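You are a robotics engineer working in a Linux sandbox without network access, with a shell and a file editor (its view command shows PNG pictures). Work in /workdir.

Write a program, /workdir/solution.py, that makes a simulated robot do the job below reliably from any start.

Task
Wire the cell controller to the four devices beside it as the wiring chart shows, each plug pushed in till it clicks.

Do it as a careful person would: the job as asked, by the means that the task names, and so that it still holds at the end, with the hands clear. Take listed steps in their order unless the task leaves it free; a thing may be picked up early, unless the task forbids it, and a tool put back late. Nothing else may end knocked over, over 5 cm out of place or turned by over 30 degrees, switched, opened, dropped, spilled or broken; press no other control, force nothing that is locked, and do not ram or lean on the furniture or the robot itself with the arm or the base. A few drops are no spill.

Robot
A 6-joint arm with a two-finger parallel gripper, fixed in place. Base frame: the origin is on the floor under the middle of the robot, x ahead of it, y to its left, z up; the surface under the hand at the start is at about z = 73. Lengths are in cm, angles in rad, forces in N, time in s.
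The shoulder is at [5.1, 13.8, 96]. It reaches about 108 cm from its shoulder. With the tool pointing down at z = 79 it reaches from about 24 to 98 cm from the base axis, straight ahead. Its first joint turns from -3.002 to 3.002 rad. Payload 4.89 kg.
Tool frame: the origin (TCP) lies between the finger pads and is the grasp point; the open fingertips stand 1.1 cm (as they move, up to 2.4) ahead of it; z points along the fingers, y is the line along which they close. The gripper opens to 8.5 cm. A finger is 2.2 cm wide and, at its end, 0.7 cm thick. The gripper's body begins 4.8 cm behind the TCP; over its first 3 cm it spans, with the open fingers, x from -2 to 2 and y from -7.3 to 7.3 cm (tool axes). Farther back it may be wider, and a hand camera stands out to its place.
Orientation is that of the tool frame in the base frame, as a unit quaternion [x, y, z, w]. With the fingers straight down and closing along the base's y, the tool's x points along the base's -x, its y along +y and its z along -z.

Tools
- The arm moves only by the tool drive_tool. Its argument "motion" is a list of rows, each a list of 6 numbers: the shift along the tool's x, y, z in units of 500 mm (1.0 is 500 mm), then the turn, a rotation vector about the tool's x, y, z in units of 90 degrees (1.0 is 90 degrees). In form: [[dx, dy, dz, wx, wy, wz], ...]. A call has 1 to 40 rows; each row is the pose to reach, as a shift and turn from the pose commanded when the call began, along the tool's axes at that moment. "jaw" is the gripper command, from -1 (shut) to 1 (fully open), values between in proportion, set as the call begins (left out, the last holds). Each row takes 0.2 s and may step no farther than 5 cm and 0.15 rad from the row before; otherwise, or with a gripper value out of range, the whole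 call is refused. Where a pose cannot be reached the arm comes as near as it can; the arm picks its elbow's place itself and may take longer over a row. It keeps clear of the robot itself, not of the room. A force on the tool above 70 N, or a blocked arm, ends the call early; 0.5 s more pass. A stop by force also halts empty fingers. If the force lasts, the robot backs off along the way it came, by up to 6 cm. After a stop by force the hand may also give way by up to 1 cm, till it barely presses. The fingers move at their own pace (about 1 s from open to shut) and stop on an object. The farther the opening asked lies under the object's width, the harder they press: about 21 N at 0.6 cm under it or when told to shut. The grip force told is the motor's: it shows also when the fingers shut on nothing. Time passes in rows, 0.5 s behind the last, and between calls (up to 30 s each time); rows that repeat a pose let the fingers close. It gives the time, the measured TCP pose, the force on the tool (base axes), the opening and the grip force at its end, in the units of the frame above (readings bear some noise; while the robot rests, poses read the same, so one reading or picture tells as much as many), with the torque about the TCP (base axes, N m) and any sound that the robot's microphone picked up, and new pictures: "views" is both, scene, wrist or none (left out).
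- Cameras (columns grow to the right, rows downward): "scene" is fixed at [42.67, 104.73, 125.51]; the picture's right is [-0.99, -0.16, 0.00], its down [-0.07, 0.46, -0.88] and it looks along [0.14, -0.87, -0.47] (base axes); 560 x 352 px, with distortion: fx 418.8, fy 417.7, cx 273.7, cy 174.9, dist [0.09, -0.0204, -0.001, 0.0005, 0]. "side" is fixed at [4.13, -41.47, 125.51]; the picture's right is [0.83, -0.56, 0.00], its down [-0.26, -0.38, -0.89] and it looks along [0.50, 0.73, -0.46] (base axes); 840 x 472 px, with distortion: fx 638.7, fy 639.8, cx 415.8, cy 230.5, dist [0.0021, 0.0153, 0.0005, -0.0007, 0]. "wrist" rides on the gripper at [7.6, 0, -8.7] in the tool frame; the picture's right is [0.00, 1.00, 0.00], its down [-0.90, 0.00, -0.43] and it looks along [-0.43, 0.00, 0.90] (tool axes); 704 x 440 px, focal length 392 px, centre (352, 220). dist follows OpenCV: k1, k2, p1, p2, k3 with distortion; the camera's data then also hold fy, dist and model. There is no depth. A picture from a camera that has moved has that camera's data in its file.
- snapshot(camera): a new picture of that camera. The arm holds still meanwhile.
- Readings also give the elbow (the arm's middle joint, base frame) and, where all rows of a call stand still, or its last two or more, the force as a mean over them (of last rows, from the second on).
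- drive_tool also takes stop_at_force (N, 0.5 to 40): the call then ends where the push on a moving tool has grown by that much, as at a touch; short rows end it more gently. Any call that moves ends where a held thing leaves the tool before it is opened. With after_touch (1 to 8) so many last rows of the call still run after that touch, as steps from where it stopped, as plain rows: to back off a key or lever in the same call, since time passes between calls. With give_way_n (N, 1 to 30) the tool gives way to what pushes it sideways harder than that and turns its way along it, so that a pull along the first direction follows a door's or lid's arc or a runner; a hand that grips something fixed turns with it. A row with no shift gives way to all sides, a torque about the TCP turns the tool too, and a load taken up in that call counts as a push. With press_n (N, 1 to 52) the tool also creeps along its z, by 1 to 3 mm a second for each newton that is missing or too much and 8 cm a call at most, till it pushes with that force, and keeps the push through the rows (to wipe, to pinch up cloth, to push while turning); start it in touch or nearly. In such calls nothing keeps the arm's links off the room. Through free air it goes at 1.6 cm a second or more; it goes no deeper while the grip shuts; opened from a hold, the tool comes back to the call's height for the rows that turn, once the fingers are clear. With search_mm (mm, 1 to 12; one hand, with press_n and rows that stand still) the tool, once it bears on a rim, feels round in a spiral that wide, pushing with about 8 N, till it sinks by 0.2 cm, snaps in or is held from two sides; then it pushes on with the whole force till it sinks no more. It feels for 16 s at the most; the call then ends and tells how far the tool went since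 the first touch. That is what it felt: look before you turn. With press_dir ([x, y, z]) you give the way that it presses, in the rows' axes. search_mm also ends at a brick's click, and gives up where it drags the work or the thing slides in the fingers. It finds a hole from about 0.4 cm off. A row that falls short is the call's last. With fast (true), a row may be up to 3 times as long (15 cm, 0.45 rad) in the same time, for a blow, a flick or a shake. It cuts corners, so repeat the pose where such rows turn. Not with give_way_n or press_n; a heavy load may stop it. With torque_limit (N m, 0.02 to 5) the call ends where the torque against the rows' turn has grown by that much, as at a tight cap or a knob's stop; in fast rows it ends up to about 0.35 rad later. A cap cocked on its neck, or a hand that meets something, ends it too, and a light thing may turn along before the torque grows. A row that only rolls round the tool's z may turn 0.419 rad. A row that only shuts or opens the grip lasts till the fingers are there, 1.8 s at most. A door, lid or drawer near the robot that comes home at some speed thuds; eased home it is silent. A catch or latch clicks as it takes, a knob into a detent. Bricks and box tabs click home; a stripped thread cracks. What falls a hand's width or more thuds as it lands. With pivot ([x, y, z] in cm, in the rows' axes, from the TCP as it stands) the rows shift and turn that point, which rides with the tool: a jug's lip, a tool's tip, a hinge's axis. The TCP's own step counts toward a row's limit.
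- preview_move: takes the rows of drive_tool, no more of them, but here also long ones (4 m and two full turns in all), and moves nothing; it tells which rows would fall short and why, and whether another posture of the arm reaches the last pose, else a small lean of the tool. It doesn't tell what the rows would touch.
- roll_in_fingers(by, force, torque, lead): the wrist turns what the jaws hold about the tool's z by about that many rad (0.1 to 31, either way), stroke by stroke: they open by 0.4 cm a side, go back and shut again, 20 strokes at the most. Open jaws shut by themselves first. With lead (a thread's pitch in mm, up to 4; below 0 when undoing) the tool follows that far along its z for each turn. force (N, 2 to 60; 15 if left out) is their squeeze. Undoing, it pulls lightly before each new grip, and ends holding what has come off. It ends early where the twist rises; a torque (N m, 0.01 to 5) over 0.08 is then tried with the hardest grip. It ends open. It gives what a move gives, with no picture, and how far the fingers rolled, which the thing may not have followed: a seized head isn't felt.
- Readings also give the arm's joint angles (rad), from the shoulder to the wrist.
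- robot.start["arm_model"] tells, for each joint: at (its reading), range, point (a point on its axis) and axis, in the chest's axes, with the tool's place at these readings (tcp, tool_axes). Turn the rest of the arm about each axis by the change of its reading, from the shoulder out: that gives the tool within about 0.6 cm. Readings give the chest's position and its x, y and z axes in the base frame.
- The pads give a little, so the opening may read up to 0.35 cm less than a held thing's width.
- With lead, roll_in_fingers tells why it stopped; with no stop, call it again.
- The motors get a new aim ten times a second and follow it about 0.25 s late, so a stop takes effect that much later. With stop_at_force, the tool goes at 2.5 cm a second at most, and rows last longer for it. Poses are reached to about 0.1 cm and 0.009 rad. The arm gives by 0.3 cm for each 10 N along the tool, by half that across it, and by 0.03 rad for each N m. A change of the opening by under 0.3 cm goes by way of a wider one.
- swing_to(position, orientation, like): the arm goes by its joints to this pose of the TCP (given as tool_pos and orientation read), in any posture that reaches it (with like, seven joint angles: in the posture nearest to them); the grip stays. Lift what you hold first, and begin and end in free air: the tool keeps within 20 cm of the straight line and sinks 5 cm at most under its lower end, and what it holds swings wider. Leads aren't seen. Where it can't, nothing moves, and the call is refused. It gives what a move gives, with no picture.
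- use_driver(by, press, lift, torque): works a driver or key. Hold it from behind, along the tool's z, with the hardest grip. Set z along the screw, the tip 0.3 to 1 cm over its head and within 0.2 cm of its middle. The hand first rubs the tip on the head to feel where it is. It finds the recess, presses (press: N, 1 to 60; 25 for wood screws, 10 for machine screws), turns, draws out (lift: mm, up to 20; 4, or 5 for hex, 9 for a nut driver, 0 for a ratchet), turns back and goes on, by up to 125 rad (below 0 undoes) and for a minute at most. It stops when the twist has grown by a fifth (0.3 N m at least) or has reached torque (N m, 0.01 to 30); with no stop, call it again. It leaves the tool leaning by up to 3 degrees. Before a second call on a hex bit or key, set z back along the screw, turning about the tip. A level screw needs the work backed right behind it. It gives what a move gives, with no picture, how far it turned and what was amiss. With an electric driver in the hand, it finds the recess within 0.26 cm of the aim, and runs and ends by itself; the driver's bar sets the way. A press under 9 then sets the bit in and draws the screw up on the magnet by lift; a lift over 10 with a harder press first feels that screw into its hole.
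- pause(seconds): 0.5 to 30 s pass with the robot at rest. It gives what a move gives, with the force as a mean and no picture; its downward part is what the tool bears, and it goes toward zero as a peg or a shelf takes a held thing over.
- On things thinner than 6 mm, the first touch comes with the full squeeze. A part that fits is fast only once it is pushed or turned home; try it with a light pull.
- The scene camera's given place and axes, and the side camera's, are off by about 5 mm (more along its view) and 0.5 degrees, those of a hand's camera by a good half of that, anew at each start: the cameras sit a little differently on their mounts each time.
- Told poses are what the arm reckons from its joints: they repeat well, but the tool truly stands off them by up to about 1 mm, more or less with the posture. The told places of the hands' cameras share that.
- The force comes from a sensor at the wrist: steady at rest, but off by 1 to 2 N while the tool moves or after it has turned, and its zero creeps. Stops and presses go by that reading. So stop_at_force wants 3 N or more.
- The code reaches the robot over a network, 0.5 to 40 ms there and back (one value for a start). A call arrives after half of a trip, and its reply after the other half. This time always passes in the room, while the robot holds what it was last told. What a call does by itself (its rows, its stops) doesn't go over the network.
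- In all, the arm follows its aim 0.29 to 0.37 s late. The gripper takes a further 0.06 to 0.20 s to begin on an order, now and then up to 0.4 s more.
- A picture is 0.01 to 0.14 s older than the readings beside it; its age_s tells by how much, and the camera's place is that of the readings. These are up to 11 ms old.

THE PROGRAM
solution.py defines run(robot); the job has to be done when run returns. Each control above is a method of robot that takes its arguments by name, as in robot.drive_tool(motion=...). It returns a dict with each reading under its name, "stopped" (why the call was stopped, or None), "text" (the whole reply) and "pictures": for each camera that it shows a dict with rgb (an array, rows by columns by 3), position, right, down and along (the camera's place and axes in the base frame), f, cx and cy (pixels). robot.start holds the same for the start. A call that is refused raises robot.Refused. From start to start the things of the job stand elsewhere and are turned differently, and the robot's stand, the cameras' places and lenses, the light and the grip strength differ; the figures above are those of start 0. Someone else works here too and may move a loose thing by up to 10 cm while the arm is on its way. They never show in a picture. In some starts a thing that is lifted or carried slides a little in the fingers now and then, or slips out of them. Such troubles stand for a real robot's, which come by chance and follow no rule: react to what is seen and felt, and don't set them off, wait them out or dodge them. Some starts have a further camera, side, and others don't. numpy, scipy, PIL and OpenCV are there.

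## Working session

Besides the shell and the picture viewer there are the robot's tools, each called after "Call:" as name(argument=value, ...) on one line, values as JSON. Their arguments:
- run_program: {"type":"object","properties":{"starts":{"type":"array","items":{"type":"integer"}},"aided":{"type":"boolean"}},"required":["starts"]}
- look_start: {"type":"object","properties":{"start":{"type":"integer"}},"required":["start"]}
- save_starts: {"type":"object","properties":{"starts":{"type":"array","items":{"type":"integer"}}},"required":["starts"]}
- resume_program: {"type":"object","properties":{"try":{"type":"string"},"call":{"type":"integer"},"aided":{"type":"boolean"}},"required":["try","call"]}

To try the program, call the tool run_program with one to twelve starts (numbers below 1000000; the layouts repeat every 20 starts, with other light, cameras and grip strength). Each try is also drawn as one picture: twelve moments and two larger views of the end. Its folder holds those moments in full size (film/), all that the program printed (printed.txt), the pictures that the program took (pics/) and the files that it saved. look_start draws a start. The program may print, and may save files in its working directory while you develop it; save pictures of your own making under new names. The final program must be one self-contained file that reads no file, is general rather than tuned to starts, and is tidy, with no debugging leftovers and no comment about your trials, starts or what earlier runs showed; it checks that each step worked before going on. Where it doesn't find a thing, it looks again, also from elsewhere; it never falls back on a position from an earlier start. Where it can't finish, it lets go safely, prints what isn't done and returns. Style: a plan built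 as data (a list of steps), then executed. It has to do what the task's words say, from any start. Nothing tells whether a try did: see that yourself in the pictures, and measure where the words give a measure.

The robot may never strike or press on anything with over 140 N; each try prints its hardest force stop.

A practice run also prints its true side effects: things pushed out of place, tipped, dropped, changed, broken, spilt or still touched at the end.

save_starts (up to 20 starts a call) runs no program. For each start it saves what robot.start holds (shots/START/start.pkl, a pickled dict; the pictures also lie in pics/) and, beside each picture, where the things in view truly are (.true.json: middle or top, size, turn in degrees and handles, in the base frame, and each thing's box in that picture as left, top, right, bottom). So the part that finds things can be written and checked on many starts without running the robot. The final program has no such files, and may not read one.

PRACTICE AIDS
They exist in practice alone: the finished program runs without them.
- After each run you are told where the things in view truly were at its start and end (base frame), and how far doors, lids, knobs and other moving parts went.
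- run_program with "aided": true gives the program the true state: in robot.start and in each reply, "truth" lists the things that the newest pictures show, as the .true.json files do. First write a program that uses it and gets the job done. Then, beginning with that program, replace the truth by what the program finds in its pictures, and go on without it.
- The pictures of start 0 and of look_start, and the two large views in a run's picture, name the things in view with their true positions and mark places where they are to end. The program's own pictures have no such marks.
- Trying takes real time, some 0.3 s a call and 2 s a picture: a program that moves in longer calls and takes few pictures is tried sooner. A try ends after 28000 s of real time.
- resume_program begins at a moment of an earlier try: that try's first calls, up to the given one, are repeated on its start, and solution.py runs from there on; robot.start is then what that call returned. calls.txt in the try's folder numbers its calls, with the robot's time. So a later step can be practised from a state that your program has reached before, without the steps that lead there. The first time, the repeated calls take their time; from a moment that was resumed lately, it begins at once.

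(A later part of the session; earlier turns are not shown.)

```bash
cd /workdir && cat src/00_head.py src/10_view.py src/15_arm.py
```

```text
"""Wire the cell controller to the four devices beside it, as the wiring chart shows.

Lengths are in cm, angles in rad, forces in N. The row frame has its origin on the table under the
middle of the controller's face, x into the faces, y to the left and z up. A plug's frame has its
origin in the middle of the body and x toward the tip.
"""
import copy
import functools
import itertools
from collections import Counter
from dataclasses import dataclass, field, replace

import cv2
import numpy as np
from scipy.ndimage import map_coordinates, maximum_filter
from scipy.optimize import least_squares
from scipy.spatial.transform import Rotation

# The wiring chart: lead, controller port, device, socket of that device.
CHART = [
    ("blue", "1", "code reader", "DATA"),
    ("green", "2", "shaker driver", "DATA"),
    ("red", "3", "shaker driver", "POWER"),
    ("orange", "4", "valve block", "POWER"),
    ("black", "5", "valve block", "VENT"),
    ("purple", "6", "valve block", "CLAMP"),
    ("yellow", "7", "door monitor", "SIGNAL"),
]

# The housings from left to right: width, depth, height, socket pitch, sockets from left to right.
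HOUSINGS = {
    "code reader": (6.8, 7.0, 7.0, 0.0, {"DATA": "data"}),
    "shaker driver": (10.8, 7.0, 6.5, 4.4, {"POWER": "power", "DATA": "data"}),
    "controller": (25.6, 7.0, 8.0, 3.4, {"1": "data", "2": "data", "3": "power", "4": "power",
                                         "5": "signal", "6": "signal", "7": "signal"}),
    "valve block": (12.8, 7.0, 6.5, 3.8, {"POWER": "power", "CLAMP": "signal", "VENT": "signal"}),
    "door monitor": (6.8, 7.0, 7.0, 0.0, {"SIGNAL": "signal"}),
}
TABLE_Z = 73.0          # first guess; the sockets give the real height
SOCKET_HEIGHT = 2.8
BEZEL_RADIUS = 0.9
HOLE = {"data": (0.63, 0.43), "power": (0.31, 0.31), "signal": (0.21, 0.21)}   # half sizes

BODY = np.array([1.4, 0.8, 0.7])        # half sizes of a plug's body
RELIEF = 0.9                            # length of the strain relief behind it
TIP = {"data": 1.3, "power": 0.9, "signal": 1.4}
KIND = {lead: HOUSINGS["controller"][4][port] for lead, port, _, _ in CHART}
LEADS = [lead for lead, *_ in CHART]
ENDS = {lead: (("controller", port), (device, name)) for lead, port, device, name in CHART}
LEAD_OF = {socket: lead for lead in LEADS for socket in ENDS[lead]}
OTHER_END = {a: b for pair in ENDS.values() for a, b in (pair, pair[::-1])}

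UP = np.array([0.0, 0.0, 1.0])
deg = np.radians


class Trouble(Exception):
    """A step did not work."""


def turn(axis, angle):
    return Rotation.from_euler(axis, angle).as_matrix()


def rotation(vector):
    return Rotation.from_rotvec(vector).as_matrix()


def rotvec(matrix):
    return Rotation.from_matrix(matrix).as_rotvec()


def unit(v):
    return v / (np.linalg.norm(v, axis=-1, keepdims=True) + 1e-12)


def wrap(angle):
    return (angle + np.pi) % (2 * np.pi) - np.pi


def heading(yaw):
    return np.array([np.cos(yaw), np.sin(yaw), 0.0])


def hand(yaw, tilt):
    """Tool axes with the fingers down and leaning toward the heading yaw; the camera trails."""
    return turn("z", yaw) @ turn("y", -tilt) @ np.diag([-1.0, 1.0, -1.0])


# ---------------------------------------------------------------- pictures

TABLE_RGB = np.array([105.0, 140.0, 138.0])
HUES = {"red": (-22, 14), "orange": (14, 42), "yellow": (42, 75), "green": (105, 155),
        "blue": (205, 245), "purple": (252, 300)}


class View:
    """One picture with its camera. `mount` corrects a told camera pose by a shift and a turn;
    `tool` is the position, axes and opening of the hand that carries the camera."""

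    def __init__(self, picture, mount=None, tool=None):
        self.rgb = np.asarray(picture["rgb"])
        self.told_position = np.array(picture["position"], float)
        self.told_axes = Rotation.from_matrix(
            np.stack([picture[k] for k in ("right", "down", "along")], 1)).as_matrix()
        self.focal = np.array([picture["f"], picture.get("fy", picture["f"])], float)
        self.centre = np.array([picture["cx"], picture["cy"]], float)
        self.dist = np.array(picture["dist"], float) if "dist" in picture else None
        self.tool = tool
        self.set_mount(np.zeros(6) if mount is None else mount)
        self._colours = None

    def set_mount(self, mount):
        self.position = self.told_position + self.told_axes @ mount[:3]
        self.axes = self.told_axes @ rotation(mount[3:])

    def depth(self, points):
        return (points - self.position) @ self.axes[:, 2]

    def project(self, points):
        """Pixels of points; the lens distortion of the fixed cameras is left out."""
        q = (np.asarray(points) - self.position) @ self.axes
        return q[..., :2] / np.maximum(q[..., 2:], 1e-3) * self.focal + self.centre

    def ray(self, pixel):
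        xy = (np.asarray(pixel, float) - self.centre) / self.focal
        if self.dist is not None:
            xy = cv2.undistortPoints(xy.reshape(-1, 1, 2), np.eye(3), self.dist).reshape(xy.shape)
        return np.concatenate([xy, np.ones_like(xy[..., :1])], -1) @ self.axes.T

    def hit(self, pixel, point, normal=UP):
        """Where the rays through pixels meet a plane."""
        ray = self.ray(pixel)
        return self.position + ray * (((point - self.position) @ normal) / (ray @ normal))[..., None]

    def sample(self, image, points, outside=0, method=cv2.INTER_LINEAR):
        uv = self.project(points).astype(np.float32)
        return cv2.remap(image, uv[..., 0], uv[..., 1], method, borderMode=cv2.BORDER_CONSTANT, borderValue=outside)

    def inside(self, points, margin=0):
        uv = self.project(points)
        size = np.array(self.rgb.shape[1::-1])
        return np.all((uv >= margin) & (uv <= size - 1 - margin), -1)

    def colours(self):
        """Masks of the table and of the leads' colours, with the table as the white balance."""
        if self._colours is None:
            rgb = cv2.GaussianBlur(self.rgb.astype(np.float32), (0, 0), 0.7)
            hue, sat, val = cv2.split(cv2.cvtColor(rgb, cv2.COLOR_RGB2HSV))
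            teal = (hue > 145) & (hue < 203) & (sat > 0.12) & (sat < 0.5) & (val > 40)
            if teal.sum() > 500:
                gain = TABLE_RGB / np.median(rgb[teal], 0)
                rgb = rgb * (gain / gain.mean()).astype(np.float32) ** 0.7
                hue, sat, val = cv2.split(cv2.cvtColor(rgb, cv2.COLOR_RGB2HSV))
            vivid = (sat > 0.3) & (sat * val > 25)
            masks = {name: vivid & ((hue - low) % 360 < high - low) for name, (low, high) in HUES.items()}
            masks["table"] = (hue > 155) & (hue < 203) & (sat > 0.12) & (sat < 0.55)
            self._colours = masks
        return self._colours


# ---------------------------------------------------------------- arm

CAMERA_IN_TOOL = np.array([7.6, 0.0, -8.7])
CAMERA_LEAN = np.arctan2(0.431, 0.902)
WIDE_OPEN = 8.5


class Arm:
    """Absolute moves on top of drive_tool, whose rows count from the commanded pose."""

    def __init__(self, robot):
        self.robot = robot
        self.reply = robot.start
        self.mount = np.zeros(6)
        self.heard = ""
        self.gripping = False
        self.aim, self.aim_axes = self.position, self.axes
        model = robot.start["arm_model"]
        point, axis = np.array(model["point"]), np.array(model["axis"])
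        tcp, along = np.array(model["tcp"]), np.array(model["tool_axes"])[2]
        wrist = point[6] + along * ((point[5] - point[6]) @ along)
        self.shoulder = np.array(robot.start["chest position"]) + point[0]
        self.hand_length = np.linalg.norm(tcp - wrist)
        self.wrist_length = np.linalg.norm(wrist - point[5])
        self.side_step = (point[5] - point[0]) @ axis[1]
        self.arm_length = sum(np.linalg.norm(np.cross(point[b] - point[a], axis[1])) for a, b in ((1, 3), (3, 4)))

    @property
    def position(self):
        return np.array(self.reply["tool_pos"], float)

    @property
    def axes(self):
        return Rotation.from_quat(self.reply["orientation"]).as_matrix()

    @property
    def force(self):
        return np.array(self.reply.get("mean force", self.reply["contact_force"]), float)

    @property
    def opening(self):
        return self.reply["grip_width"]

    def reaches(self, position, axes):
        """Whether the pose leaves the elbow bent and the wrist clear of the robot's foot."""
        wrist = position - self.hand_length * axes[:, 2] - self.shoulder
        out = np.hypot(*wrist[:2])
        if out < self.side_step + 12:
            return False
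        across = heading(np.arctan2(wrist[1], wrist[0]) - np.arcsin(self.side_step / out) + np.pi / 2)
        forearm_end = wrist - self.side_step * across - self.wrist_length * unit(np.cross(axes[:, 2], across))
        return np.linalg.norm(forearm_end) < self.arm_length - 1.3

    def move(self, *poses, step=4.0, rest=0, opening=None, **options):
        """Straight lines through poses (position, axes), `rest` rows of standing still at the end."""
        path, (p0, r0) = [], (self.aim, self.aim_axes)
        for p1, r1 in poses:
            swing = rotvec(r0.T @ r1)
            count = int(max(np.linalg.norm(p1 - p0) / step, np.linalg.norm(swing) / min(0.13, 0.06 * step))) + 1
            path += [(p0 + (p1 - p0) * k / count, r0 @ rotation(swing * k / count)) for k in range(1, count + 1)]
            p0, r0 = p1, r1
        path += [(p0, r0)] * (rest if path else max(rest, 1))
        if opening is not None:
            self.gripping = opening == 0
            options["jaw"] = float(np.clip(2 * opening / WIDE_OPEN - 1, -1, 1))
        views = options.pop("views", "none")
        while path:
            part, path = path[:40], path[40:]
            rows = [[*(self.aim_axes.T @ (p - self.aim) / 50), *(rotvec(self.aim_axes.T @ r) / (np.pi / 2))]
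                    for p, r in part]
            self.reply = self.robot.drive_tool(motion=[[float(v) for v in row] for row in rows],
                                               views="none" if path else views, **options)
            self.aim, self.aim_axes = part[-1]
            self.heard += f" {self.reply.get('heard') or ''}"
            if self.reply["stopped"]:
                self.aim, self.aim_axes = self.position, self.axes
                return False
        if rest >= 2 and np.linalg.norm(self.force) < 3.5:
            self.aim, self.aim_axes = self.position, self.axes
        return True

    def shift(self, by, **options):
        return self.move((self.aim + by, self.aim_axes), **options)

    def look(self, *poses, **options):
        """Goes through the poses, comes to rest and gives the wrist camera's view."""
        self.move(*poses, rest=2, views="wrist", **options)
        if "wrist" not in self.reply.get("pictures", {}):
            self.reply = {**self.reply, "pictures": self.robot.snapshot(camera="wrist")["pictures"]}
        return View(self.reply["pictures"]["wrist"], self.mount, (self.position, self.axes, self.opening))

    def viewpoint(self, target, yaw, tilt, distance, lean=0.0):
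        """The pose whose camera sees the target from that distance, `lean` above the picture's middle.
        The hand is tilted further where the arm would not reach."""
        while True:
            axes = hand(yaw, tilt)
            angle = tilt + CAMERA_LEAN - lean
            sight = np.sin(angle) * heading(yaw) - np.cos(angle) * UP
            position = target - distance * sight - axes @ CAMERA_IN_TOOL
            if self.reaches(position, axes) or tilt > deg(40):
                return position, axes
            tilt += deg(2)
```

```bash
cd /workdir && cat src/50_job.py
```

```text
# ---------------------------------------------------------------- the job

CARRY_HEIGHT = 6.0      # of a held plug, over the seated ones
MOST_TRIES = 10         # for one plug


class Job:
    def __init__(self, robot):
        self.robot, self.arm = robot, Arm(robot)
        self.row = None
        self.seated = set()         # sockets with their plug in
        self.loose = {}             # socket -> the loose plug that is to go there
        self.overview = []          # the views that those plugs were found in
        self.held = None            # the plug in the fingers, in the tool frame
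        self.spot = None            # where that plug can be laid down
        self.pinned = False         # whether a cable lies across that plug's own
        self.checked = False        # whether the seated plugs were seen since the last move
        self.searches = 0
        self.tries, self.parkings = Counter(), Counter()
        self.past_grips = []

    # ---- finding the housings

    def survey(self):
        """Finds the sockets, and with them the wrist camera's true place."""
        tried = []
        for _, valve, yaw in self.row_guesses():
            if all(np.linalg.norm(valve - other) > 4 for other in tried):
                tried.append(valve)
                if self.measure_row(valve, yaw):
                    return
        raise Trouble("the controller and the devices were not found")

    def row_guesses(self):
        arm = self.arm
        views = [View(picture) for picture in self.robot.start["pictures"].values()]
        yield from sorted((guess for view in views for guess in guess_rows(view)), key=lambda g: -g[0])[:2]
        for bearing in deg([0, -30, 30, 60, -60]):
            pose = arm.viewpoint(65 * heading(bearing) + TABLE_Z * UP, bearing, deg(15), 58)
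            yield from guess_rows(arm.look(*self.overhead(pose), opening=WIDE_OPEN))[:1]

    def measure_row(self, valve, yaw):
        arm, views, spots = self.arm, [], []
        for along, distance in ((8, 38), (44, 36), (25, 36), (52, 27), (-6, 27), (22, 25)):
            middle = valve + along * heading(yaw + np.pi / 2) + SOCKET_HEIGHT * UP
            views.append(arm.look(*self.overhead(arm.viewpoint(middle, yaw, deg(20), distance)), opening=WIDE_OPEN))
            spots += spot_sockets(views[-1], middle, yaw)
            valve, yaw = straighten(spots, valve, yaw)
            row = match_row(spots, valve, yaw)
            if row is not None:
                break
        else:
            return False
        left, right = row.offsets["code reader"] - 5, row.offsets["door monitor"] + 5
        for y, swing, tilt, distance in ((left, 25, 28, 22), (14, -20, 10, 22), (0, 0, 32, 20),
                                         (-14, 25, 10, 22), (right, -25, 28, 22)):
            target = row.world([0, y, SOCKET_HEIGHT])
            views.append(arm.look(arm.viewpoint(target, row.yaw + deg(swing), deg(tilt), distance)))
        row, mount, sightings = adjust_row(row, views, 0.8)
        if min(sightings.values()) == 0 or sum(sightings.values()) < 20:
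            return False
        self.row, arm.mount = row, mount
        return True

    def overhead(self, pose):
        """A way to a pose that rises first and sinks last."""
        top = max(pose[0][2], self.arm.aim[2])
        return [(np.r_[self.arm.aim[:2], top], self.arm.aim_axes), (np.r_[pose[0][:2], top], pose[1]), pose]

    # ---- finding the plugs

    def seat(self, socket, gap=0.0):
        """The plug as it sits in a socket, or stands off from that by a gap."""
        return Plug(LEAD_OF[socket], self.row.socket(*socket) - (BODY[0] + gap) * heading(self.row.yaw), self.row.axes)

    def open_ends(self, lead):
        """The lead's empty sockets, from right to left."""
        return sorted(set(ENDS[lead]) - self.seated, key=lambda s: self.row.local(self.row.socket(*s))[1])

    def see(self, *poses, **options):
        view = self.arm.look(*poses, **options)
        view.labels = label_pixels(view, self.row)
        return view

    def see_from_above(self, x, y, tilt, distance):
        """A view of a place in the row frame, taken from over the table in front of the housings."""
        arm, row = self.arm, self.row
        target = row.world([np.clip(x, -30, -5), np.clip(y, -50, 42), 0])
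        rise = row.origin[2] + 12.5 - arm.aim[2]
        first = [(arm.aim + rise * UP, arm.aim_axes)] if rise > 0 else []
        return self.see(*first, arm.viewpoint(target, row.yaw, deg(tilt), distance, deg(10)), opening=WIDE_OPEN)

    def sweep(self, x, ys, tilt, distance):
        ys = sorted(ys, reverse=bool(self.row.local(self.arm.aim)[1] > np.mean(ys)))
        return [self.see_from_above(x, y, tilt, distance) for y in ys]

    def loose_only(self, views, lead):
        return without(views, lead, solids_of(self.seat(s) for s in ENDS[lead] if s in self.seated))

    def scan(self):
        """Finds the loose plugs: around their last places, and over the whole table if one is missing."""
        places = np.array([self.row.local(plug.centre) for socket, plug in self.loose.items() if socket not in self.seated])
        stations = (-33, -11, 11, 33)
        near = [y for y in stations if len(places) and np.abs(places[:, 1] - y).min() < 21]
        self.overview = []
        for x, ys in ((-14, near), (-14, set(stations) - set(near)), (-25, stations)):
            if ys:
                self.overview += self.sweep(x, list(ys), 0, 36)
                if self.map_plugs():
                    return

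    def search(self):
        """Looks for missing plugs from other places."""
        self.searches += 1
        self.overview = [view for x in (-8, -22) for view in self.sweep(x, (-48, -32, -16, 0, 16, 32, 42), 12 * self.searches - 18, 28)]
        self.map_plugs()

    def map_plugs(self):
        """Gives each lead's left plug its left socket, so that the cable doesn't cross itself.
        Tells whether all were found."""
        self.loose = {}
        for lead in LEADS:
            ends = self.open_ends(lead)
            plugs = sketch_plugs(self.loose_only(self.overview, lead), self.row, lead)[:len(ends)] if ends else []
            self.loose.update(zip(ends, sorted(plugs, key=lambda plug: self.row.local(plug.centre)[1])))
        return len(self.loose) + len(self.seated) == len(LEAD_OF)

    def inspect(self, socket):
        """The socket's loose plug and the plugs around it, measured in three close views."""
        rough, row = self.loose[socket], self.row
        x, y, _ = row.local(rough.world([-3.5, 0, 0]))
        views = [self.see_from_above(x, y + aside, tilt, distance)
                 for aside, tilt, distance in ((8, -8, 25), (0, 14, 27), (-8, -8, 25))]

        def distance(plug):
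            return np.linalg.norm(plug.centre - rough.centre)

        leads = {plug.lead for plug in self.loose.values() if distance(plug) < 7}
        plugs = [plug for lead in leads
                 for plug in find_plugs(self.loose_only(views, lead), row, lead, len(self.open_ends(lead)))]
        own = min((plug for plug in plugs if plug.lead == rough.lead), key=distance, default=None)
        if own is None or distance(own) > 3:
            raise Trouble(f"the {rough.lead} plug is not where it was")
        return own, [plug for plug in plugs if plug is not own], views

    # ---- planning

    def make_plan(self):
        """The steps that are left, going by the last look. A lead that is begun is finished first,
        one that keeps failing goes last."""
        row = self.row
        loose = {socket: plug for socket, plug in self.loose.items()
                 if socket not in self.seated and self.tries[socket] < MOST_TRIES}

        def rank(lead):
            return max(self.tries[s] for s in ENDS[lead] if s in loose) // 4, len(self.open_ends(lead))

        plan, done = [], set(self.seated)
        for lead in sorted(order_leads(row, loose, burdens(self.overview, row, loose.values())), key=rank):
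            for socket in order_ends(row, loose, lead):
                done.add(socket)
                plan += [Step("park", other) for other, plug in loose.items()
                         if other not in done and self.parkings[other] < 2 and harm(row, stub(row, socket), plug.centre) > 1.4]
                plan.append(Step("connect", socket))
        if not self.checked:
            plan.insert(0 if "pop" in self.arm.heard else len(plan), Step("check"))
        if set(LEAD_OF) - self.seated - set(self.loose) and self.searches < 3:
            plan.append(Step("search"))
        return plan

    # ---- taking hold

    def least_tilt(self, socket):
        """The tilt with which the arm reaches the socket."""
        for tilt in np.arange(TILT, deg(39), deg(2)):
            axes = hand(self.row.yaw, tilt)
            if all(self.arm.reaches(self.seat(socket).centre + rise * UP - fingertip(0) * axes[:, 2], axes) for rise in (0, 4)):
                break
        return tilt

    def choose_grip(self, socket, plug, neighbours, views):
        row, seated = self.row, [self.seat(s) for s in self.seated]
        cable, clear = trace_cable(plug, views, row)
        cables = find_cables(views + self.overview, row, plug, cable, neighbours + seated)

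        def fits(grip):
            return (all(self.arm.reaches(*grip.pose(back=back)) for back in (0, 5, 10))
                    and hand_fits(row, seated, *grip.pose(), grip.opening))

        finder = GripFinder(row, plug, cables, neighbours + seated, fits)
        grip = finder.best(self.least_tilt(socket), cable, clear, self.past_grips)
        if grip is None:
            raise Trouble(f"the {plug.lead} plug lies where the fingers can't get at it")
        paths = [(arch(row, lead), 0.7) for lead in LEADS if lead != plug.lead and self.open_ends(lead)]
        paths += [(stub(row, OTHER_END[socket]), 0.7)]
        self.spot, self.pinned = free_spot(finder, plug.centre + grip.draw, paths), finder.pinned()
        return grip

    def take(self, socket):
        """Shuts the fingers on the socket's loose plug, or on its cable if they can't get at the plug,
        and draws it free. Gives the grip."""
        self.checked = False
        plug, neighbours, views = self.inspect(socket)
        lead = plug.lead

        def own(pictures):
            return without(self.loose_only(pictures, lead), lead, solids_of(n for n in neighbours if n.lead == lead))

        plug = settle_plug(plug, own(views), self.row)
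        grip = self.choose_grip(socket, plug, neighbours, views)
        view = self.see(grip.pose(grip.landing, 10), grip.pose(grip.landing, 5), opening=max(grip.opening, 2.7))
        if grip.use == "pull":
            across = grip.tip + np.linspace(-0.8, 0.8, 17)[:, None] * grip.axes[:, 1]
            there = np.any(view.sample(view.labels, across[None], UNKNOWN, cv2.INTER_NEAREST) == LEADS.index(lead))
        else:
            there = not plug_has_left(plug, view)
            closer = settle_plug(plug, own(views + [view]), self.row)
            grip = replace(grip, tip=grip.tip + (closer.centre - plug.centre), yaw=grip.yaw + wrap(closer.yaw - plug.yaw))
            plug = closer
        if not there:
            raise Trouble(f"the {lead} plug has moved")
        self.past_grips.append(grip)
        self.shut_on(plug, grip)
        if grip.draw.any():
            self.arm.shift(grip.draw + 0.2 * UP, step=0.7, stop_at_force=5)
        return grip

    def reach(self, pose, force, lead):
        self.arm.move(pose, step=1, stop_at_force=force, rest=1)
        if np.linalg.norm(self.arm.position - pose[0]) > 0.45:
            raise Trouble(f"the fingers met something at the {lead} plug")

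    def shut_on(self, plug, grip):
        arm = self.arm
        arm.move(grip.pose(grip.landing, 3.5), step=2, opening=grip.first_opening, rest=3 * (grip.first_opening == 0))
        self.reach(grip.pose(grip.landing), 6, plug.lead)
        if grip.landing[:2].any():
            self.reach(grip.pose(grip.landing * UP), 7, plug.lead)
        if grip.landing[2] > 0:
            arm.move(opening=grip.opening, rest=3)
            self.reach(grip.pose(), 6, plug.lead)
        arm.move(opening=0, rest=2)
        low, high = {"wire": (1.3, 1.72), "shift": (0.2, 1.72), "pull": (0.08, 0.7)}[grip.use]
        if not low < arm.opening < high:
            raise Trouble(f"the fingers shut to {arm.opening:.2f} cm at the {plug.lead} plug")
        if grip.use != "pull":
            forward = unit(arm.axes.T @ plug.axes[:, 0] * [1, 0, 1])
            across = np.array([0, np.sign(np.cos(plug.yaw - grip.yaw)), 0])
            self.held = Plug(plug.lead, arm.axes.T @ (plug.centre - arm.position) * [1, 0, 1],
                             np.stack([forward, across, np.cross(forward, across)], 1))

    def in_hand(self):
        """The held plug in the base frame."""
        return Plug(self.held.lead, self.arm.position + self.arm.axes @ self.held.centre, self.arm.axes @ self.held.axes)

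    def holding(self, centre, axes):
        """The tool's pose that puts the held plug there."""
        tool = axes @ self.held.axes.T
        return centre - tool @ self.held.centre, tool

    def carry(self, x, y, axes):
        """Lifts the held plug and brings it over a place in the row frame. From under a cable it goes forward
        first. If the lead is caught, the plug goes back the way it came, to be laid down there."""
        arm, row, plug = self.arm, self.row, self.in_hand()
        width, here = arm.opening, row.local(plug.centre)
        way = [(here, plug.axes)]
        if self.pinned:
            ahead = row.local(plug.world([np.clip(-6 - here[0], 0, 4), 0, 0]))
            way = [(ahead, plug.axes), ([min(x, -6), ahead[1]], axes)]
        elif here[0] > -6:
            way.append(([-6, here[1]], plug.axes))
        trail = [(arm.aim, arm.aim_axes)]
        for place, turned in way + [([x, y], axes)]:
            pose = self.holding(row.world([*place[:2], CARRY_HEIGHT]), turned)
            if not arm.move(pose, step=2, stop_at_force=6) or np.linalg.norm(arm.force) > 8:
                arm.move(*trail[::-1], step=1, stop_at_force=10)
                self.spot = None
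                raise Trouble(f"the {plug.lead} lead is caught")
            trail.append(pose)
        if arm.opening < min(width - 0.25, 1.2):
            self.held = None
            raise Trouble(f"the {plug.lead} plug slipped out")

    def lay_down(self):
        """Lays the held plug on its spot, pointing toward the faces as far as the wrist allows."""
        arm, row, plug = self.arm, self.row, self.in_hand()
        yaw, hand_yaw = wrap(plug.yaw - row.yaw), wrap(np.arctan2(-arm.axes[0, 1], arm.axes[1, 1]) - row.yaw)
        swing = np.clip(np.clip(yaw, -deg(40), deg(40)) - yaw, -deg(80) - hand_yaw, deg(80) - hand_yaw)
        self.pinned = False
        if self.spot is not None:
            self.carry(*row.local(self.spot)[:2], turn("z", swing) @ plug.axes)
        arm.shift((BODY[2] + 0.05 - row.local(self.in_hand().centre)[2]) * UP, step=1, stop_at_force=4)

    def let_go(self):
        """Lays down what is held, opens the fingers and lifts them clear, giving way to a cable that clings."""
        arm = self.arm
        if self.held is not None and arm.opening > 0.15:
            try:
                self.lay_down()
            except Trouble as trouble:
                print(trouble)
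        self.held = None
        if arm.gripping:
            arm.move(opening=arm.opening + 0.9, rest=2)
        for _ in range(6):
            start, rise = arm.aim, 10 - self.row.local(arm.aim)[2]
            if rise < 0.5 or arm.shift(rise / arm.aim_axes[2, 2] * arm.aim_axes[:, 2], step=1.5, stop_at_force=4):
                return
            away = unit(arm.force * [1, 1, 0])
            arm.shift(0.7 * unit(start - arm.aim) + 1.5 * away, step=1, stop_at_force=5)

    # ---- plugging in

    def gap(self):
        """How far the held plug's body stands off the faces."""
        return -self.row.local(self.in_hand().centre)[0] - BODY[0]

    def before(self, socket, gap, rise=0.0):
        """The tool's pose that holds the plug in line with the socket, its tip that far from the face."""
        return self.holding(self.seat(socket, TIP[KIND[self.held.lead]] + gap).centre + rise * UP, self.row.axes)

    def enter(self, socket, feel):
        """Sets the held plug's tip into the socket, straight or feeling for the hole. Tells whether it went in."""
        arm = self.arm
        arm.move(self.before(socket, 0.5), step=0.5, rest=2)
        if feel:
            arm.move(self.before(socket, 0.15), step=0.4, rest=1)
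            arm.move(rest=3, press_n=13, press_dir=[float(v) for v in arm.aim_axes.T @ heading(self.row.yaw)], search_mm=6)
            arm.aim, arm.aim_axes = arm.position, arm.axes
        else:
            arm.move(self.before(socket, -0.55), step=0.3, rest=2)
        return self.gap() < TIP[KIND[self.held.lead]] - 0.22 or "snap" in arm.heard

    def push_home(self):
        """Pushes the held plug on till it clicks, then takes the load off. Tells whether it clicked."""
        arm, forward = self.arm, heading(self.row.yaw)
        for _ in range(7):
            if "snap" in arm.heard or -arm.force @ forward > 26:
                break
            arm.shift(max(0.25, (arm.position - arm.aim) @ forward + self.gap() + 0.35) * forward, step=0.3, rest=1)
        if "snap" in arm.heard:
            arm.shift(0.15 * forward, rest=1)
        arm.move((arm.position, arm.axes), step=0.4)
        return "snap" in arm.heard

    def back_out(self):
        self.arm.shift(-max(4 - self.gap(), 0) * heading(self.row.yaw), step=0.7)

    # ---- the steps

    def park(self, socket):
        """Moves a loose plug out of the way of cables that go in before it."""
        self.parkings[socket] += 1
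        self.take(socket)

    def connect(self, socket):
        self.tries[socket] += 1
        if self.take(socket).use != "wire":
            return
        arm, row, lead = self.arm, self.row, self.held.lead
        self.carry(-6.5 if self.pinned else -8, row.local(row.socket(*socket))[1], row.axes)
        arm.move(self.before(socket, 1.3, CARRY_HEIGHT - SOCKET_HEIGHT), self.before(socket, 1.3), step=2)
        arm.heard = arm.heard.replace("snap", "")
        if not any(self.enter(socket, feel) and self.push_home() for feel in (False, True)):
            self.back_out()
            raise Trouble(f"the {lead} plug did not click into {' '.join(socket)}")
        self.seated.add(socket)
        self.held = None

    def check(self):
        """Looks at every seated plug, and pushes home one that stands off."""
        self.checked, self.arm.heard = True, ""
        views = self.sweep(-5, (-28, -9, 9, 28), -8, 26)
        for socket in sorted(self.seated):
            plug = max((fit_plug(self.seat(socket, gap), views, (0.3, 0, 0, 0, 0.02, 0.03)) for gap in (0, 0.7)),
                       key=lambda p: p.match)
            gap = -self.row.local(plug.centre)[0] - BODY[0]
            if plug.match < 0.6:
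                print(f"the {plug.lead} plug has come out of {' '.join(socket)}")
                self.seated.remove(socket)
            elif gap > 0.25 and self.tries[socket] < MOST_TRIES:
                self.reseat(socket, plug)

    def reseat(self, socket, plug):
        self.tries[socket] += 2
        self.checked = False
        tilt = self.least_tilt(socket)
        grip = Grip("wire", plug.world([-0.3, 0, FINGER_HALF_WIDTH * np.sin(tilt) - 0.5]), self.row.yaw, tilt, 2.5)
        self.arm.move(grip.pose(back=10), opening=grip.opening)
        self.shut_on(plug, grip)
        self.arm.heard = ""
        self.push_home()
        self.held = None
        self.let_go()

    def execute(self, step):
        """Does a step, frees the hand whatever came of it, and looks at what is left."""
        try:
            getattr(self, step.action)(*([step.socket] if step.socket else []))
        except Trouble as trouble:
            print(trouble)
        self.let_go()
        if step.action != "search" and len(self.seated) < len(LEAD_OF):
            self.scan()
```

```bash
cd /workdir && cat src/30_sight.py src/35_plugs.py src/40_clutter.py
```

```text
# ---------------------------------------------------------------- what each pixel shows

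UNKNOWN, TABLE = len(LEADS), len(LEADS) + 1

# log(red / green) and log(blue / green), less the table's, from sheen to shade.
CHROMA = {
    "blue": [(-0.05, 0.38), (-0.4, 0.65)],
    "green": [(-0.18, -0.3), (-0.8, -0.7)],
    "red": [(0.75, -0.05), (1.6, -0.15)],
    "orange": [(0.55, -0.42), (0.85, -0.8), (1.0, -1.5)],
    "black": [(0.25, 0.0), (0.36, 0.0)],
    "purple": [(0.55, 0.55), (0.8, 0.9)],
    "yellow": [(0.25, -0.55), (0.42, -1.6)],
}
CORNERS = np.array(list(itertools.product((-1.0, 1.0), repeat=3)))


def box(low, high):
    return (np.add(low, high) + CORNERS * np.subtract(high, low)) / 2


def fill(low, high, spacing=0.5):
    sides = [np.linspace(a, b, int((b - a) / spacing) + 2) for a, b in zip(low, high)]
    return np.stack(np.meshgrid(*sides), -1).reshape(-1, 3)


def fingertip(opening):
    """How far the fingertips stand ahead of the TCP."""
    return np.interp(opening, [0, 2, 3.2, 5.5, WIDE_OPEN], [2.4, 2.4, 2.31, 1.95, 1.07])


def finger_boxes(opening):
    """Pad, finger and linkage of one side as (low, high) in the tool frame; the other side mirrors it."""
    y, z = opening / 2, fingertip(opening)
    return [((-1.1, y, z - 3.8), (1.1, y + 0.75, z)),
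            ((-0.9, y + 0.5, z - 3.8), (0.9, y + 1.45, z - 1.3)),
            ((-2.0, y, z - 9.0), (2.0, y + 4.2, z - 4.3)),
            ((-1.4, y, z - 5.0), (1.4, y + 2.2, z - 3.4))]


def housing_box(row, housing):
    width, depth, height = HOUSINGS[housing][:3]
    return (0, row.offsets[housing] - width / 2, 0), (depth, row.offsets[housing] + width / 2, height)


def outline(view, solids, margin=0):
    """The mask of convex solids, each given by its corners."""
    mask = np.zeros(view.rgb.shape[:2], np.uint8)
    for corners in solids:
        corners = corners[view.depth(corners) > 0.5]
        if len(corners) > 2:
            cv2.fillConvexPoly(mask, cv2.convexHull(np.round(view.project(corners)).astype(np.int32)), 1)
    return grow(mask, margin)


def grow(mask, pixels):
    disc = cv2.getStructuringElement(cv2.MORPH_ELLIPSE, (2 * pixels + 1,) * 2)
    return cv2.dilate(mask.astype(np.uint8), disc) > 0


def solid(mask, pixels):
    """The parts of a mask that are at least that wide."""
    return cv2.morphologyEx(mask.astype(np.uint8), cv2.MORPH_OPEN, np.ones((pixels, pixels), np.uint8)) > 0


def gripper_outline(view, margin):
    position, axes, opening = view.tool
    return outline(view, [box(*b) * [1, side, 1] @ axes.T + position
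                          for b in finger_boxes(opening) for side in (-1, 1)], margin)


@functools.cache
def chroma_table():
    """The nearest of the leads' colours and the table's, for chroma from -2 to 2 in steps of 0.01."""
    grid = np.stack(np.meshgrid(*[np.linspace(-2, 2, 401)] * 2, indexing="ij"), -1)
    distances = [np.min([np.linalg.norm(grid - p, axis=-1) for a, b in itertools.pairwise(CHROMA[lead])
                         for p in np.linspace(a, b, 12)], 0) for lead in LEADS]
    return np.argmin(distances + [np.full(grid.shape[:2], 9.0), np.linalg.norm(grid, axis=-1)], 0).astype(np.uint8)


def label_pixels(view, row):
    """For each pixel of a wrist picture the lead it shows, TABLE or UNKNOWN."""
    rgb = np.log(cv2.GaussianBlur(view.rgb.astype(np.float32), (0, 0), 0.7) + 4)
    chroma = rgb[..., [0, 2]] - rgb[..., [1]]
    fingers = gripper_outline(view, 5)
    housings = outline(view, [row.world(box(*housing_box(row, h))) for h in HOUSINGS], 2)
    open_view = ~fingers & ~housings
    table = np.array([-0.22, -0.02])
    for radius in (0.2, 0.12, 0.08):
        near = open_view & (np.linalg.norm(chroma - table, axis=-1) < radius)
        table = np.median(chroma[near], 0) if near.any() else table
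    index = np.clip(np.round((chroma - table + 2) * 100), 0, 400).astype(int)
    labels = chroma_table()[index[..., 0], index[..., 1]]
    level = np.percentile(rgb[near, 1], 60) if near.any() else 9
    black = labels == LEADS.index("black")
    doubtful = grow((labels < UNKNOWN) & ~black, 2) | (rgb[..., 1] > level)     # colour fringes, metal
    labels[black & doubtful] = UNKNOWN
    light = rgb.max(-1)
    valley = light < cv2.morphologyEx(light, cv2.MORPH_CLOSE, np.ones((11, 11), np.uint8)) + np.log(0.5)
    labels[solid(valley & (np.ptp(rgb, axis=-1) < 0.75) & (labels != TABLE), 3)] = LEADS.index("black")
    black = solid(black & ~doubtful & open_view, 2)
    shade = rgb[..., 1] - cv2.morphologyEx(rgb[..., 1], cv2.MORPH_CLOSE, np.ones((61, 61), np.uint8))
    labels[(labels == TABLE) & grow(black, 11) & (shade < np.log(0.6))] = UNKNOWN   # black sides mirror the table
    top = np.zeros_like(labels)
    cv2.fillConvexPoly(top, cv2.convexHull(np.argwhere(solid(labels == TABLE, 9) | fingers)[:, ::-1].astype(np.int32)), 1)
    labels[grow(top == 0, 5) & (labels == LEADS.index("black"))] = UNKNOWN          # the floor
    labels[fingers | (housings & np.isin(labels, [TABLE, LEADS.index("black")]))] = UNKNOWN
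    for housing, lead in (("valve block", "blue"), ("door monitor", "yellow")):
        alike = outline(view, [row.world(box(*housing_box(row, housing)))], 4)
        labels[alike & (labels == LEADS.index(lead))] = UNKNOWN
    return labels


# ---------------------------------------------------------------- plugs

@dataclass
class Plug:
    lead: str
    centre: np.ndarray
    axes: np.ndarray
    match: float = 0.0      # how well its outline fits the pictures, up to 1

    @property
    def yaw(self):
        return np.arctan2(self.axes[1, 0], self.axes[0, 0])

    def world(self, local):
        return np.asarray(local, float) @ self.axes.T + self.centre

    def local(self, world):
        return (np.asarray(world, float) - self.centre) @ self.axes


def rod(x0, radius0, x1, radius1):
    angles = np.arange(8) * np.pi / 4
    return np.array([[x, r * np.cos(a), r * np.sin(a)] for x, r in ((x0, radius0), (x1, radius1)) for a in angles])


def plug_solids(lead):
    """Body, strain relief and metal tip in the plug's frame."""
    tip = (0.6, 0.4) if KIND[lead] == "data" else (0.28, 0.28)
    rounded = np.concatenate([CORNERS * (BODY - 0.1 * (1 - e)) for e in np.eye(3)])
    return (rounded, rod(-BODY[0], 0.4, -BODY[0] - RELIEF, 0.28),
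            box((BODY[0], -tip[0], -tip[1]), (BODY[0] + TIP[KIND[lead]], *tip)))


def edge_distance(view, corners, pixels):
    """How many pixels each pixel lies outside the outline of a convex solid."""
    points = view.project(corners)
    points = points[cv2.convexHull(points.astype(np.float32), returnPoints=False).ravel()]
    edges = np.roll(points, -1, 0) - points
    normals = unit(np.c_[edges[:, 1], -edges[:, 0]])
    return np.max(pixels @ normals.T - np.sum(points * normals, 1), 1)


def fit_plug(plug, views, doubt):
    """Fits the plug's outline to the views; `doubt` is the spread allowed to its shift and its turn,
    along and about its own axes."""
    own = LEADS.index(plug.lead)
    body, relief, tip = plug_solids(plug.lead)
    free = np.flatnonzero(doubt)
    spread = np.r_[np.asarray(doubt, float)[free], 0.6]

    def moved(x):
        change = np.zeros(6)
        change[free] = x[:-1]
        return Plug(plug.lead, plug.world(change[:3]), plug.axes @ rotation(change[3:]))

    def outside(trial, view, pixels):
        return np.minimum(*(edge_distance(view, trial.world(s), pixels) for s in (body, relief)))

    def evidence(trial, band):
        for view in views:
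            scale = view.focal[0] / view.depth(trial.centre)
            if not view.inside(trial.centre, -scale):
                continue
            span = int(3.2 * scale)
            pixels = np.mgrid[-span:span, -span:span].reshape(2, -1).T + view.project(trial.centre).astype(int)
            pixels = pixels[np.all((pixels >= 0) & (pixels < view.labels.shape[::-1]), 1)]
            labels = view.labels[pixels[:, 1], pixels[:, 0]]
            distance = outside(trial, view, pixels) / scale
            metal = (edge_distance(view, trial.world(tip), pixels) < 0.12 * scale) & (plug.lead == "black")
            cable = edge_distance(view, trial.world(rod(-2.2, 0.35, -3.5, 0.6)), pixels) < 0
            chosen = (np.abs(distance) < band) & np.isin(labels, [own, TABLE]) & ~metal & ~cable
            yield view, pixels[chosen], labels[chosen] == own, scale, distance[chosen]

    def errors(x, seen, softness):
        trial = moved(x)
        return np.concatenate([(0.5 - 0.5 * np.tanh((outside(trial, view, pixels) - x[-1]) / (softness * scale)) - lit)
                               * 15 / scale for view, pixels, lit, scale, _ in seen] + [x / spread * 0.7])

    x = np.zeros(len(spread))
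    for band, softness in ((0.6, 0.16), (0.3, 0.07)):
        x = least_squares(errors, x, args=(list(evidence(moved(x), band)), softness), x_scale=spread,
                          max_nfev=10, ftol=1e-3).x
    found = moved(x)
    seen = list(evidence(found, 0.45))
    if seen:
        lit = np.concatenate([s[2] for s in seen])
        distance = np.concatenate([s[4] - np.clip(x[-1], -1, 1.5) / s[3] for s in seen])
        inner, outer = lit[distance < -0.08], lit[distance > 0.08]
        found.match = inner.sum() / (len(inner) + 20) - outer.sum() / (len(outer) + 20)
    return found


AREA = (-38, -56), (1, 48)                      # where loose leads may lie, in the row frame
LYING = (0.5, 0.5, 0.0, 0.0, 0.0, 0.3)          # doubts: flat on the table,
PROPPED = (0.5, 0.5, 0.3, 0.3, 0.2, 0.3)        # or resting on a lead


def sketch_plugs(views, row, lead):
    """Places where the views show something of a loose plug's colour and shape, best first."""
    cell = 0.15
    seen = np.concatenate([row.local(v.hit(np.argwhere(v.labels == LEADS.index(lead))[::7, ::-1], row.origin))
                           for v in views])
    seen = seen[np.all((seen[:, :2] > AREA[0]) & (seen[:, :2] < AREA[1]), 1)]
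    if len(seen) < 20:
        return []
    low, high = seen.min(0) - 2.5, seen.max(0) + 2.5
    x, y = np.meshgrid(np.arange(low[0], high[0], cell), np.arange(low[1], high[1], cell))
    own, table = [], []
    for view, z in itertools.product(views, (0.45, 1.15)):
        points = row.world(np.stack([x, y, np.full_like(x, z)], -1))
        own.append(view.sample(np.float32(view.labels == LEADS.index(lead)), points))
        table.append(view.sample(np.float32(view.labels == TABLE), points))
    empty = np.max(table, 0)
    filled = np.float32(np.minimum(np.sum(own, 0) / np.maximum(np.sum(own, 0) + np.sum(table, 0), 1.5), 1 - empty))
    i, j = np.meshgrid(*[np.arange(-20, 21) * cell] * 2)
    yaws, scores = np.arange(0, 2 * np.pi, deg(10)), []
    for yaw in yaws:
        u, v = i * np.cos(yaw) + j * np.sin(yaw), np.abs(j * np.cos(yaw) - i * np.sin(yaw))
        body = (np.abs(u) < 1.3) & (v < 0.7)
        relief = (u < -1.6) & (u > -2.8) & (v < 0.2)
        around = (np.abs(u) < 2.1) & (v < 1.45) & ((np.abs(u) > 1.6) | (v > 1.0)) & ~((u < 0) & (v < 0.5))
        inside = 0.85 * body / body.sum() + 0.15 * relief / relief.sum()
        around = np.float32(around / around.sum())
        scores.append(cv2.filter2D(filled, -1, np.float32(inside - 0.5 * around))
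                      - cv2.filter2D(empty, -1, np.float32(0.5 * inside))
                      + np.minimum(cv2.filter2D(empty, -1, around) - 0.5, 0))
    best = np.max(scores, 0) * (x < -0.7)
    plugs = []
    while len(plugs) < 3 and best.max() > 0.45:
        peak = np.unravel_index(np.argmax(best), best.shape)
        yaw = row.yaw + yaws[np.argmax([s[peak] for s in scores])]
        plugs.append(Plug(lead, row.world([x[peak], y[peak], BODY[2]]), turn("z", yaw), best[peak]))
        best[np.hypot(x - x[peak], y - y[peak]) < 1.5] = 0
    return plugs


def without(views, lead, solids):
    """The views with the lead's colour blanked where the solids are."""
    blanked = [copy.copy(view) for view in views]
    for view in blanked:
        covered = outline(view, solids, 3) & (view.labels == LEADS.index(lead))
        view.labels = np.where(covered, UNKNOWN, view.labels)
    return blanked


def solids_of(plugs):
    return [plug.world(part) for plug in plugs for part in plug_solids(plug.lead)]


def find_plugs(views, row, lead, count):
    """Up to `count` loose plugs of the lead, fitted to the views. The cable tells back from front."""
    def merit(plug):
        return plug.match + 0.05 * trace_cable(plug, views, row, 6)[1].sum()

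    plugs = []
    for _ in range(count):
        rest = without(views, lead, solids_of(plugs))
        sketches = sketch_plugs(rest, row, lead)[:2]
        fits = []
        for sketch, swing in itertools.product(sketches, (0, np.pi, deg(20), -deg(20))):
            if not fits or max(f[0] for f in fits) < 1.2:
                plug = fit_plug(Plug(lead, sketch.centre, sketch.axes @ turn("z", swing)), rest, LYING)
                fits.append((merit(plug), plug))
        if fits:
            plugs.append(max(fits, key=lambda f: f[0])[1])
    for k in list(range(len(plugs))) * len(plugs):
        rest = without(views, lead, solids_of(plugs[:k] + plugs[k + 1:]))
        plugs[k] = fit_plug(plugs[k], rest, LYING)
    return [plug for plug in plugs if plug.match > 0.75]


def settle_plug(plug, views, row):
    """The best fit of a plug: flat on the table, unless the views clearly show it propped up."""
    flat = fit_plug(Plug(plug.lead, np.r_[plug.centre[:2], row.origin[2] + BODY[2]], turn("z", plug.yaw)), views, LYING)
    propped = fit_plug(flat, views, PROPPED)
    rise = propped.centre[2] - flat.centre[2]
    clearly = rise > 0.15 or rise > 0.03 and abs(propped.axes[2, 0]) > deg(3.5)
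    return propped if clearly and propped.match > flat.match - 0.005 else flat


def plug_has_left(plug, view):
    """Whether the view shows the table where the plug was, or none of its colour."""
    labels = view.sample(view.labels, plug.world(fill(-0.7 * BODY, 0.7 * BODY, 0.2))[None], UNKNOWN, cv2.INTER_NEAREST)
    return np.mean(labels == TABLE) > 0.15 or np.mean(labels == LEADS.index(plug.lead)) < 0.1 * np.mean(labels != UNKNOWN)


# ---------------------------------------------------------------- cables

CABLE_STEP = 0.5


def trace_cable(plug, views, row, steps=30):
    """Points along the cable behind a plug, as far as it can be followed, and how clearly each shows."""
    own = LEADS.index(plug.lead)
    maps = [cv2.GaussianBlur(np.float32(v.labels == own) - np.float32(v.labels == TABLE), (0, 0), 1.5) for v in views]
    bends = np.array(list(itertools.product(deg([-21, -14, -7, 0, 7, 14, 21]), deg([-12, -5, 0, 5, 12]))))
    paths = plug.world([[[-BODY[0] - RELIEF, 0, 0]]])
    angles, gains = np.array([[plug.yaw + np.pi, -plug.axes[2, 0]]]), np.ones((1, 1))
    scores = np.zeros(1)
    for _ in range(steps):
        yaw, pitch = np.moveaxis(angles[:, None] + bends, -1, 0)
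        ends = paths[:, None, -1] + CABLE_STEP * np.stack(
            [np.cos(yaw) * np.cos(pitch), np.sin(yaw) * np.cos(pitch), np.sin(pitch)], -1)
        ends[..., 2] = np.maximum(ends[..., 2], row.origin[2] + 0.15)
        shown = np.array([view.sample(image, ends) for view, image in zip(views, maps)])
        gain = 0.7 * shown.mean(0) + 0.3 * np.minimum(shown.min(0), 0.5) / 0.5
        total = scores[:, None] + gain - 1.5 * np.sum(bends ** 2, 1) - 0.2 * pitch ** 2
        order = np.argsort(-total.ravel())
        firsts = np.unique(np.round(ends.reshape(-1, 3)[order] / 0.1), axis=0, return_index=True)[1]
        path, bend = np.unravel_index(order[np.sort(firsts)[:80]], total.shape)
        paths = np.concatenate([paths[path], ends[path, bend][:, None]], 1)
        gains = np.c_[gains[path], gain[path, bend]]
        angles, scores = np.c_[yaw[path, bend], pitch[path, bend]], total[path, bend]
    end = np.argmax(np.cumsum(gains[0] - 0.1)) + 1
    return paths[0, :end], gains[0, :end]


def find_cables(views, row, place, plugs):
    """For each lead, points along the middle of its cable near a place: where no view shows the table,
    and the views agree on the lead better than they do just above, below and beside."""
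    told = [view.labels for view in views]
    for plug in plugs:
        views = without(without(views, plug.lead, solids_of([plug])), "black", solids_of([plug])[2:])
    tables = [np.uint8(~grow(view.labels != TABLE, 1)) for view in views]
    x, y, _ = row.local(place)
    grid = np.stack(np.meshgrid(np.arange(0.2, 5.5, 0.2), np.arange(x - 13, min(x + 9, 0), 0.15),
                                np.arange(y - 10, y + 10, 0.15), indexing="ij"), -1)[..., [1, 2, 0]]
    points = row.world(grid.reshape(-1, *grid.shape[2:]))
    labels = np.array([view.sample(t, points, UNKNOWN, cv2.INTER_NEAREST) for view, t in zip(views, told)])
    empty = np.any([view.sample(t, points, 0, cv2.INTER_NEAREST) for view, t in zip(views, tables)], 0)
    found = {}
    for k, lead in enumerate(LEADS):
        maybe = (np.sum(labels == k, 0) >= 2) & ~empty
        if maybe.any():
            score = np.zeros(maybe.shape, np.float32)
            for view in views:
                soft = cv2.GaussianBlur(np.float32(view.labels == k), (0, 0), 2)
                score[maybe] += map_coordinates(soft, view.project(points[maybe]).T[::-1], order=1)
            best = maximum_filter(score.reshape(grid.shape[:3]), (13, 5, 5)).reshape(score.shape)
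            against = np.sum((labels < UNKNOWN) & (labels != k), 0) * (points[..., 2] > row.origin[2] + 1.5)
            maybe &= (score > 0.93 * best) & (score > 1.2 + 0.6 * against)
        found[lead] = points[maybe]
    return found


def cores(view):
    """The view's labels without the dim rims of the coloured leads, which would hide a black cable across them."""
    colourful = np.ptp(cv2.GaussianBlur(view.rgb.astype(np.float32), (0, 0), 0.6), axis=-1)
    labels = view.labels.copy()
    for k, lead in enumerate(LEADS):
        if lead != "black":
            own = view.labels == k
            labels[own & (colourful < 0.55 * cv2.dilate(colourful * own, np.ones((9, 9), np.uint8)))] = UNKNOWN
    return labels


def line(angle, cells):
    """A kernel in the shape of a line."""
    kernel = np.zeros((cells, cells), np.uint8)
    end = np.round(cells // 2 * heading(angle)[:2]).astype(int)
    return cv2.line(kernel, (cells // 2 - end).tolist(), (cells // 2 + end).tolist(), 1)


class TableMap:
    """Which lead shows where on the table, in the row frame, each place from the nearest view."""
    CELL = 0.1

    def __init__(self, views, row):
        x, y = np.meshgrid(*[np.arange(low, high, self.CELL) for low, high in zip(*AREA)], indexing="ij")
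        self.places = np.stack([x, y], -1)
        points = row.world(np.stack([x, y, np.full_like(x, 0.3)], -1))
        labels, nearest = np.full(x.shape, UNKNOWN), np.full(x.shape, np.inf)
        for view in views:
            distance = np.linalg.norm(points - view.position, axis=-1)
            better = (view.sample(np.uint8(~gripper_outline(view, 5)), points) > 0) & (distance < nearest)
            labels[better] = view.sample(cores(view), points, UNKNOWN, cv2.INTER_NEAREST)[better]
            nearest[better] = distance[better]
        self.table = labels == TABLE
        self.masks = {}
        for k, lead in enumerate(LEADS):
            _, parts = cv2.connectedComponents(np.uint8(grow(labels == k, 5)))
            self.masks[lead] = (labels == k) & (np.bincount(parts[labels == k], minlength=parts.max() + 1) > 130)[parts]

    def cells(self, lead):
        return self.places[self.masks[lead]]

    @functools.cache
    def lying_on(self, lead):
        """The leads that show in the gaps of this one."""
        own = np.uint8(self.masks[lead])
        gaps = np.any([cv2.morphologyEx(cv2.morphologyEx(own, cv2.MORPH_OPEN, line(angle, 9)), cv2.MORPH_CLOSE, line(angle, 37))
                       for angle in np.arange(0, np.pi, deg(11.25))], 0) & ~grow(own, 1) & ~self.table
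        return {other: int(np.sum(gaps & grow(self.masks[other], 3))) for other in LEADS if other != lead}
```

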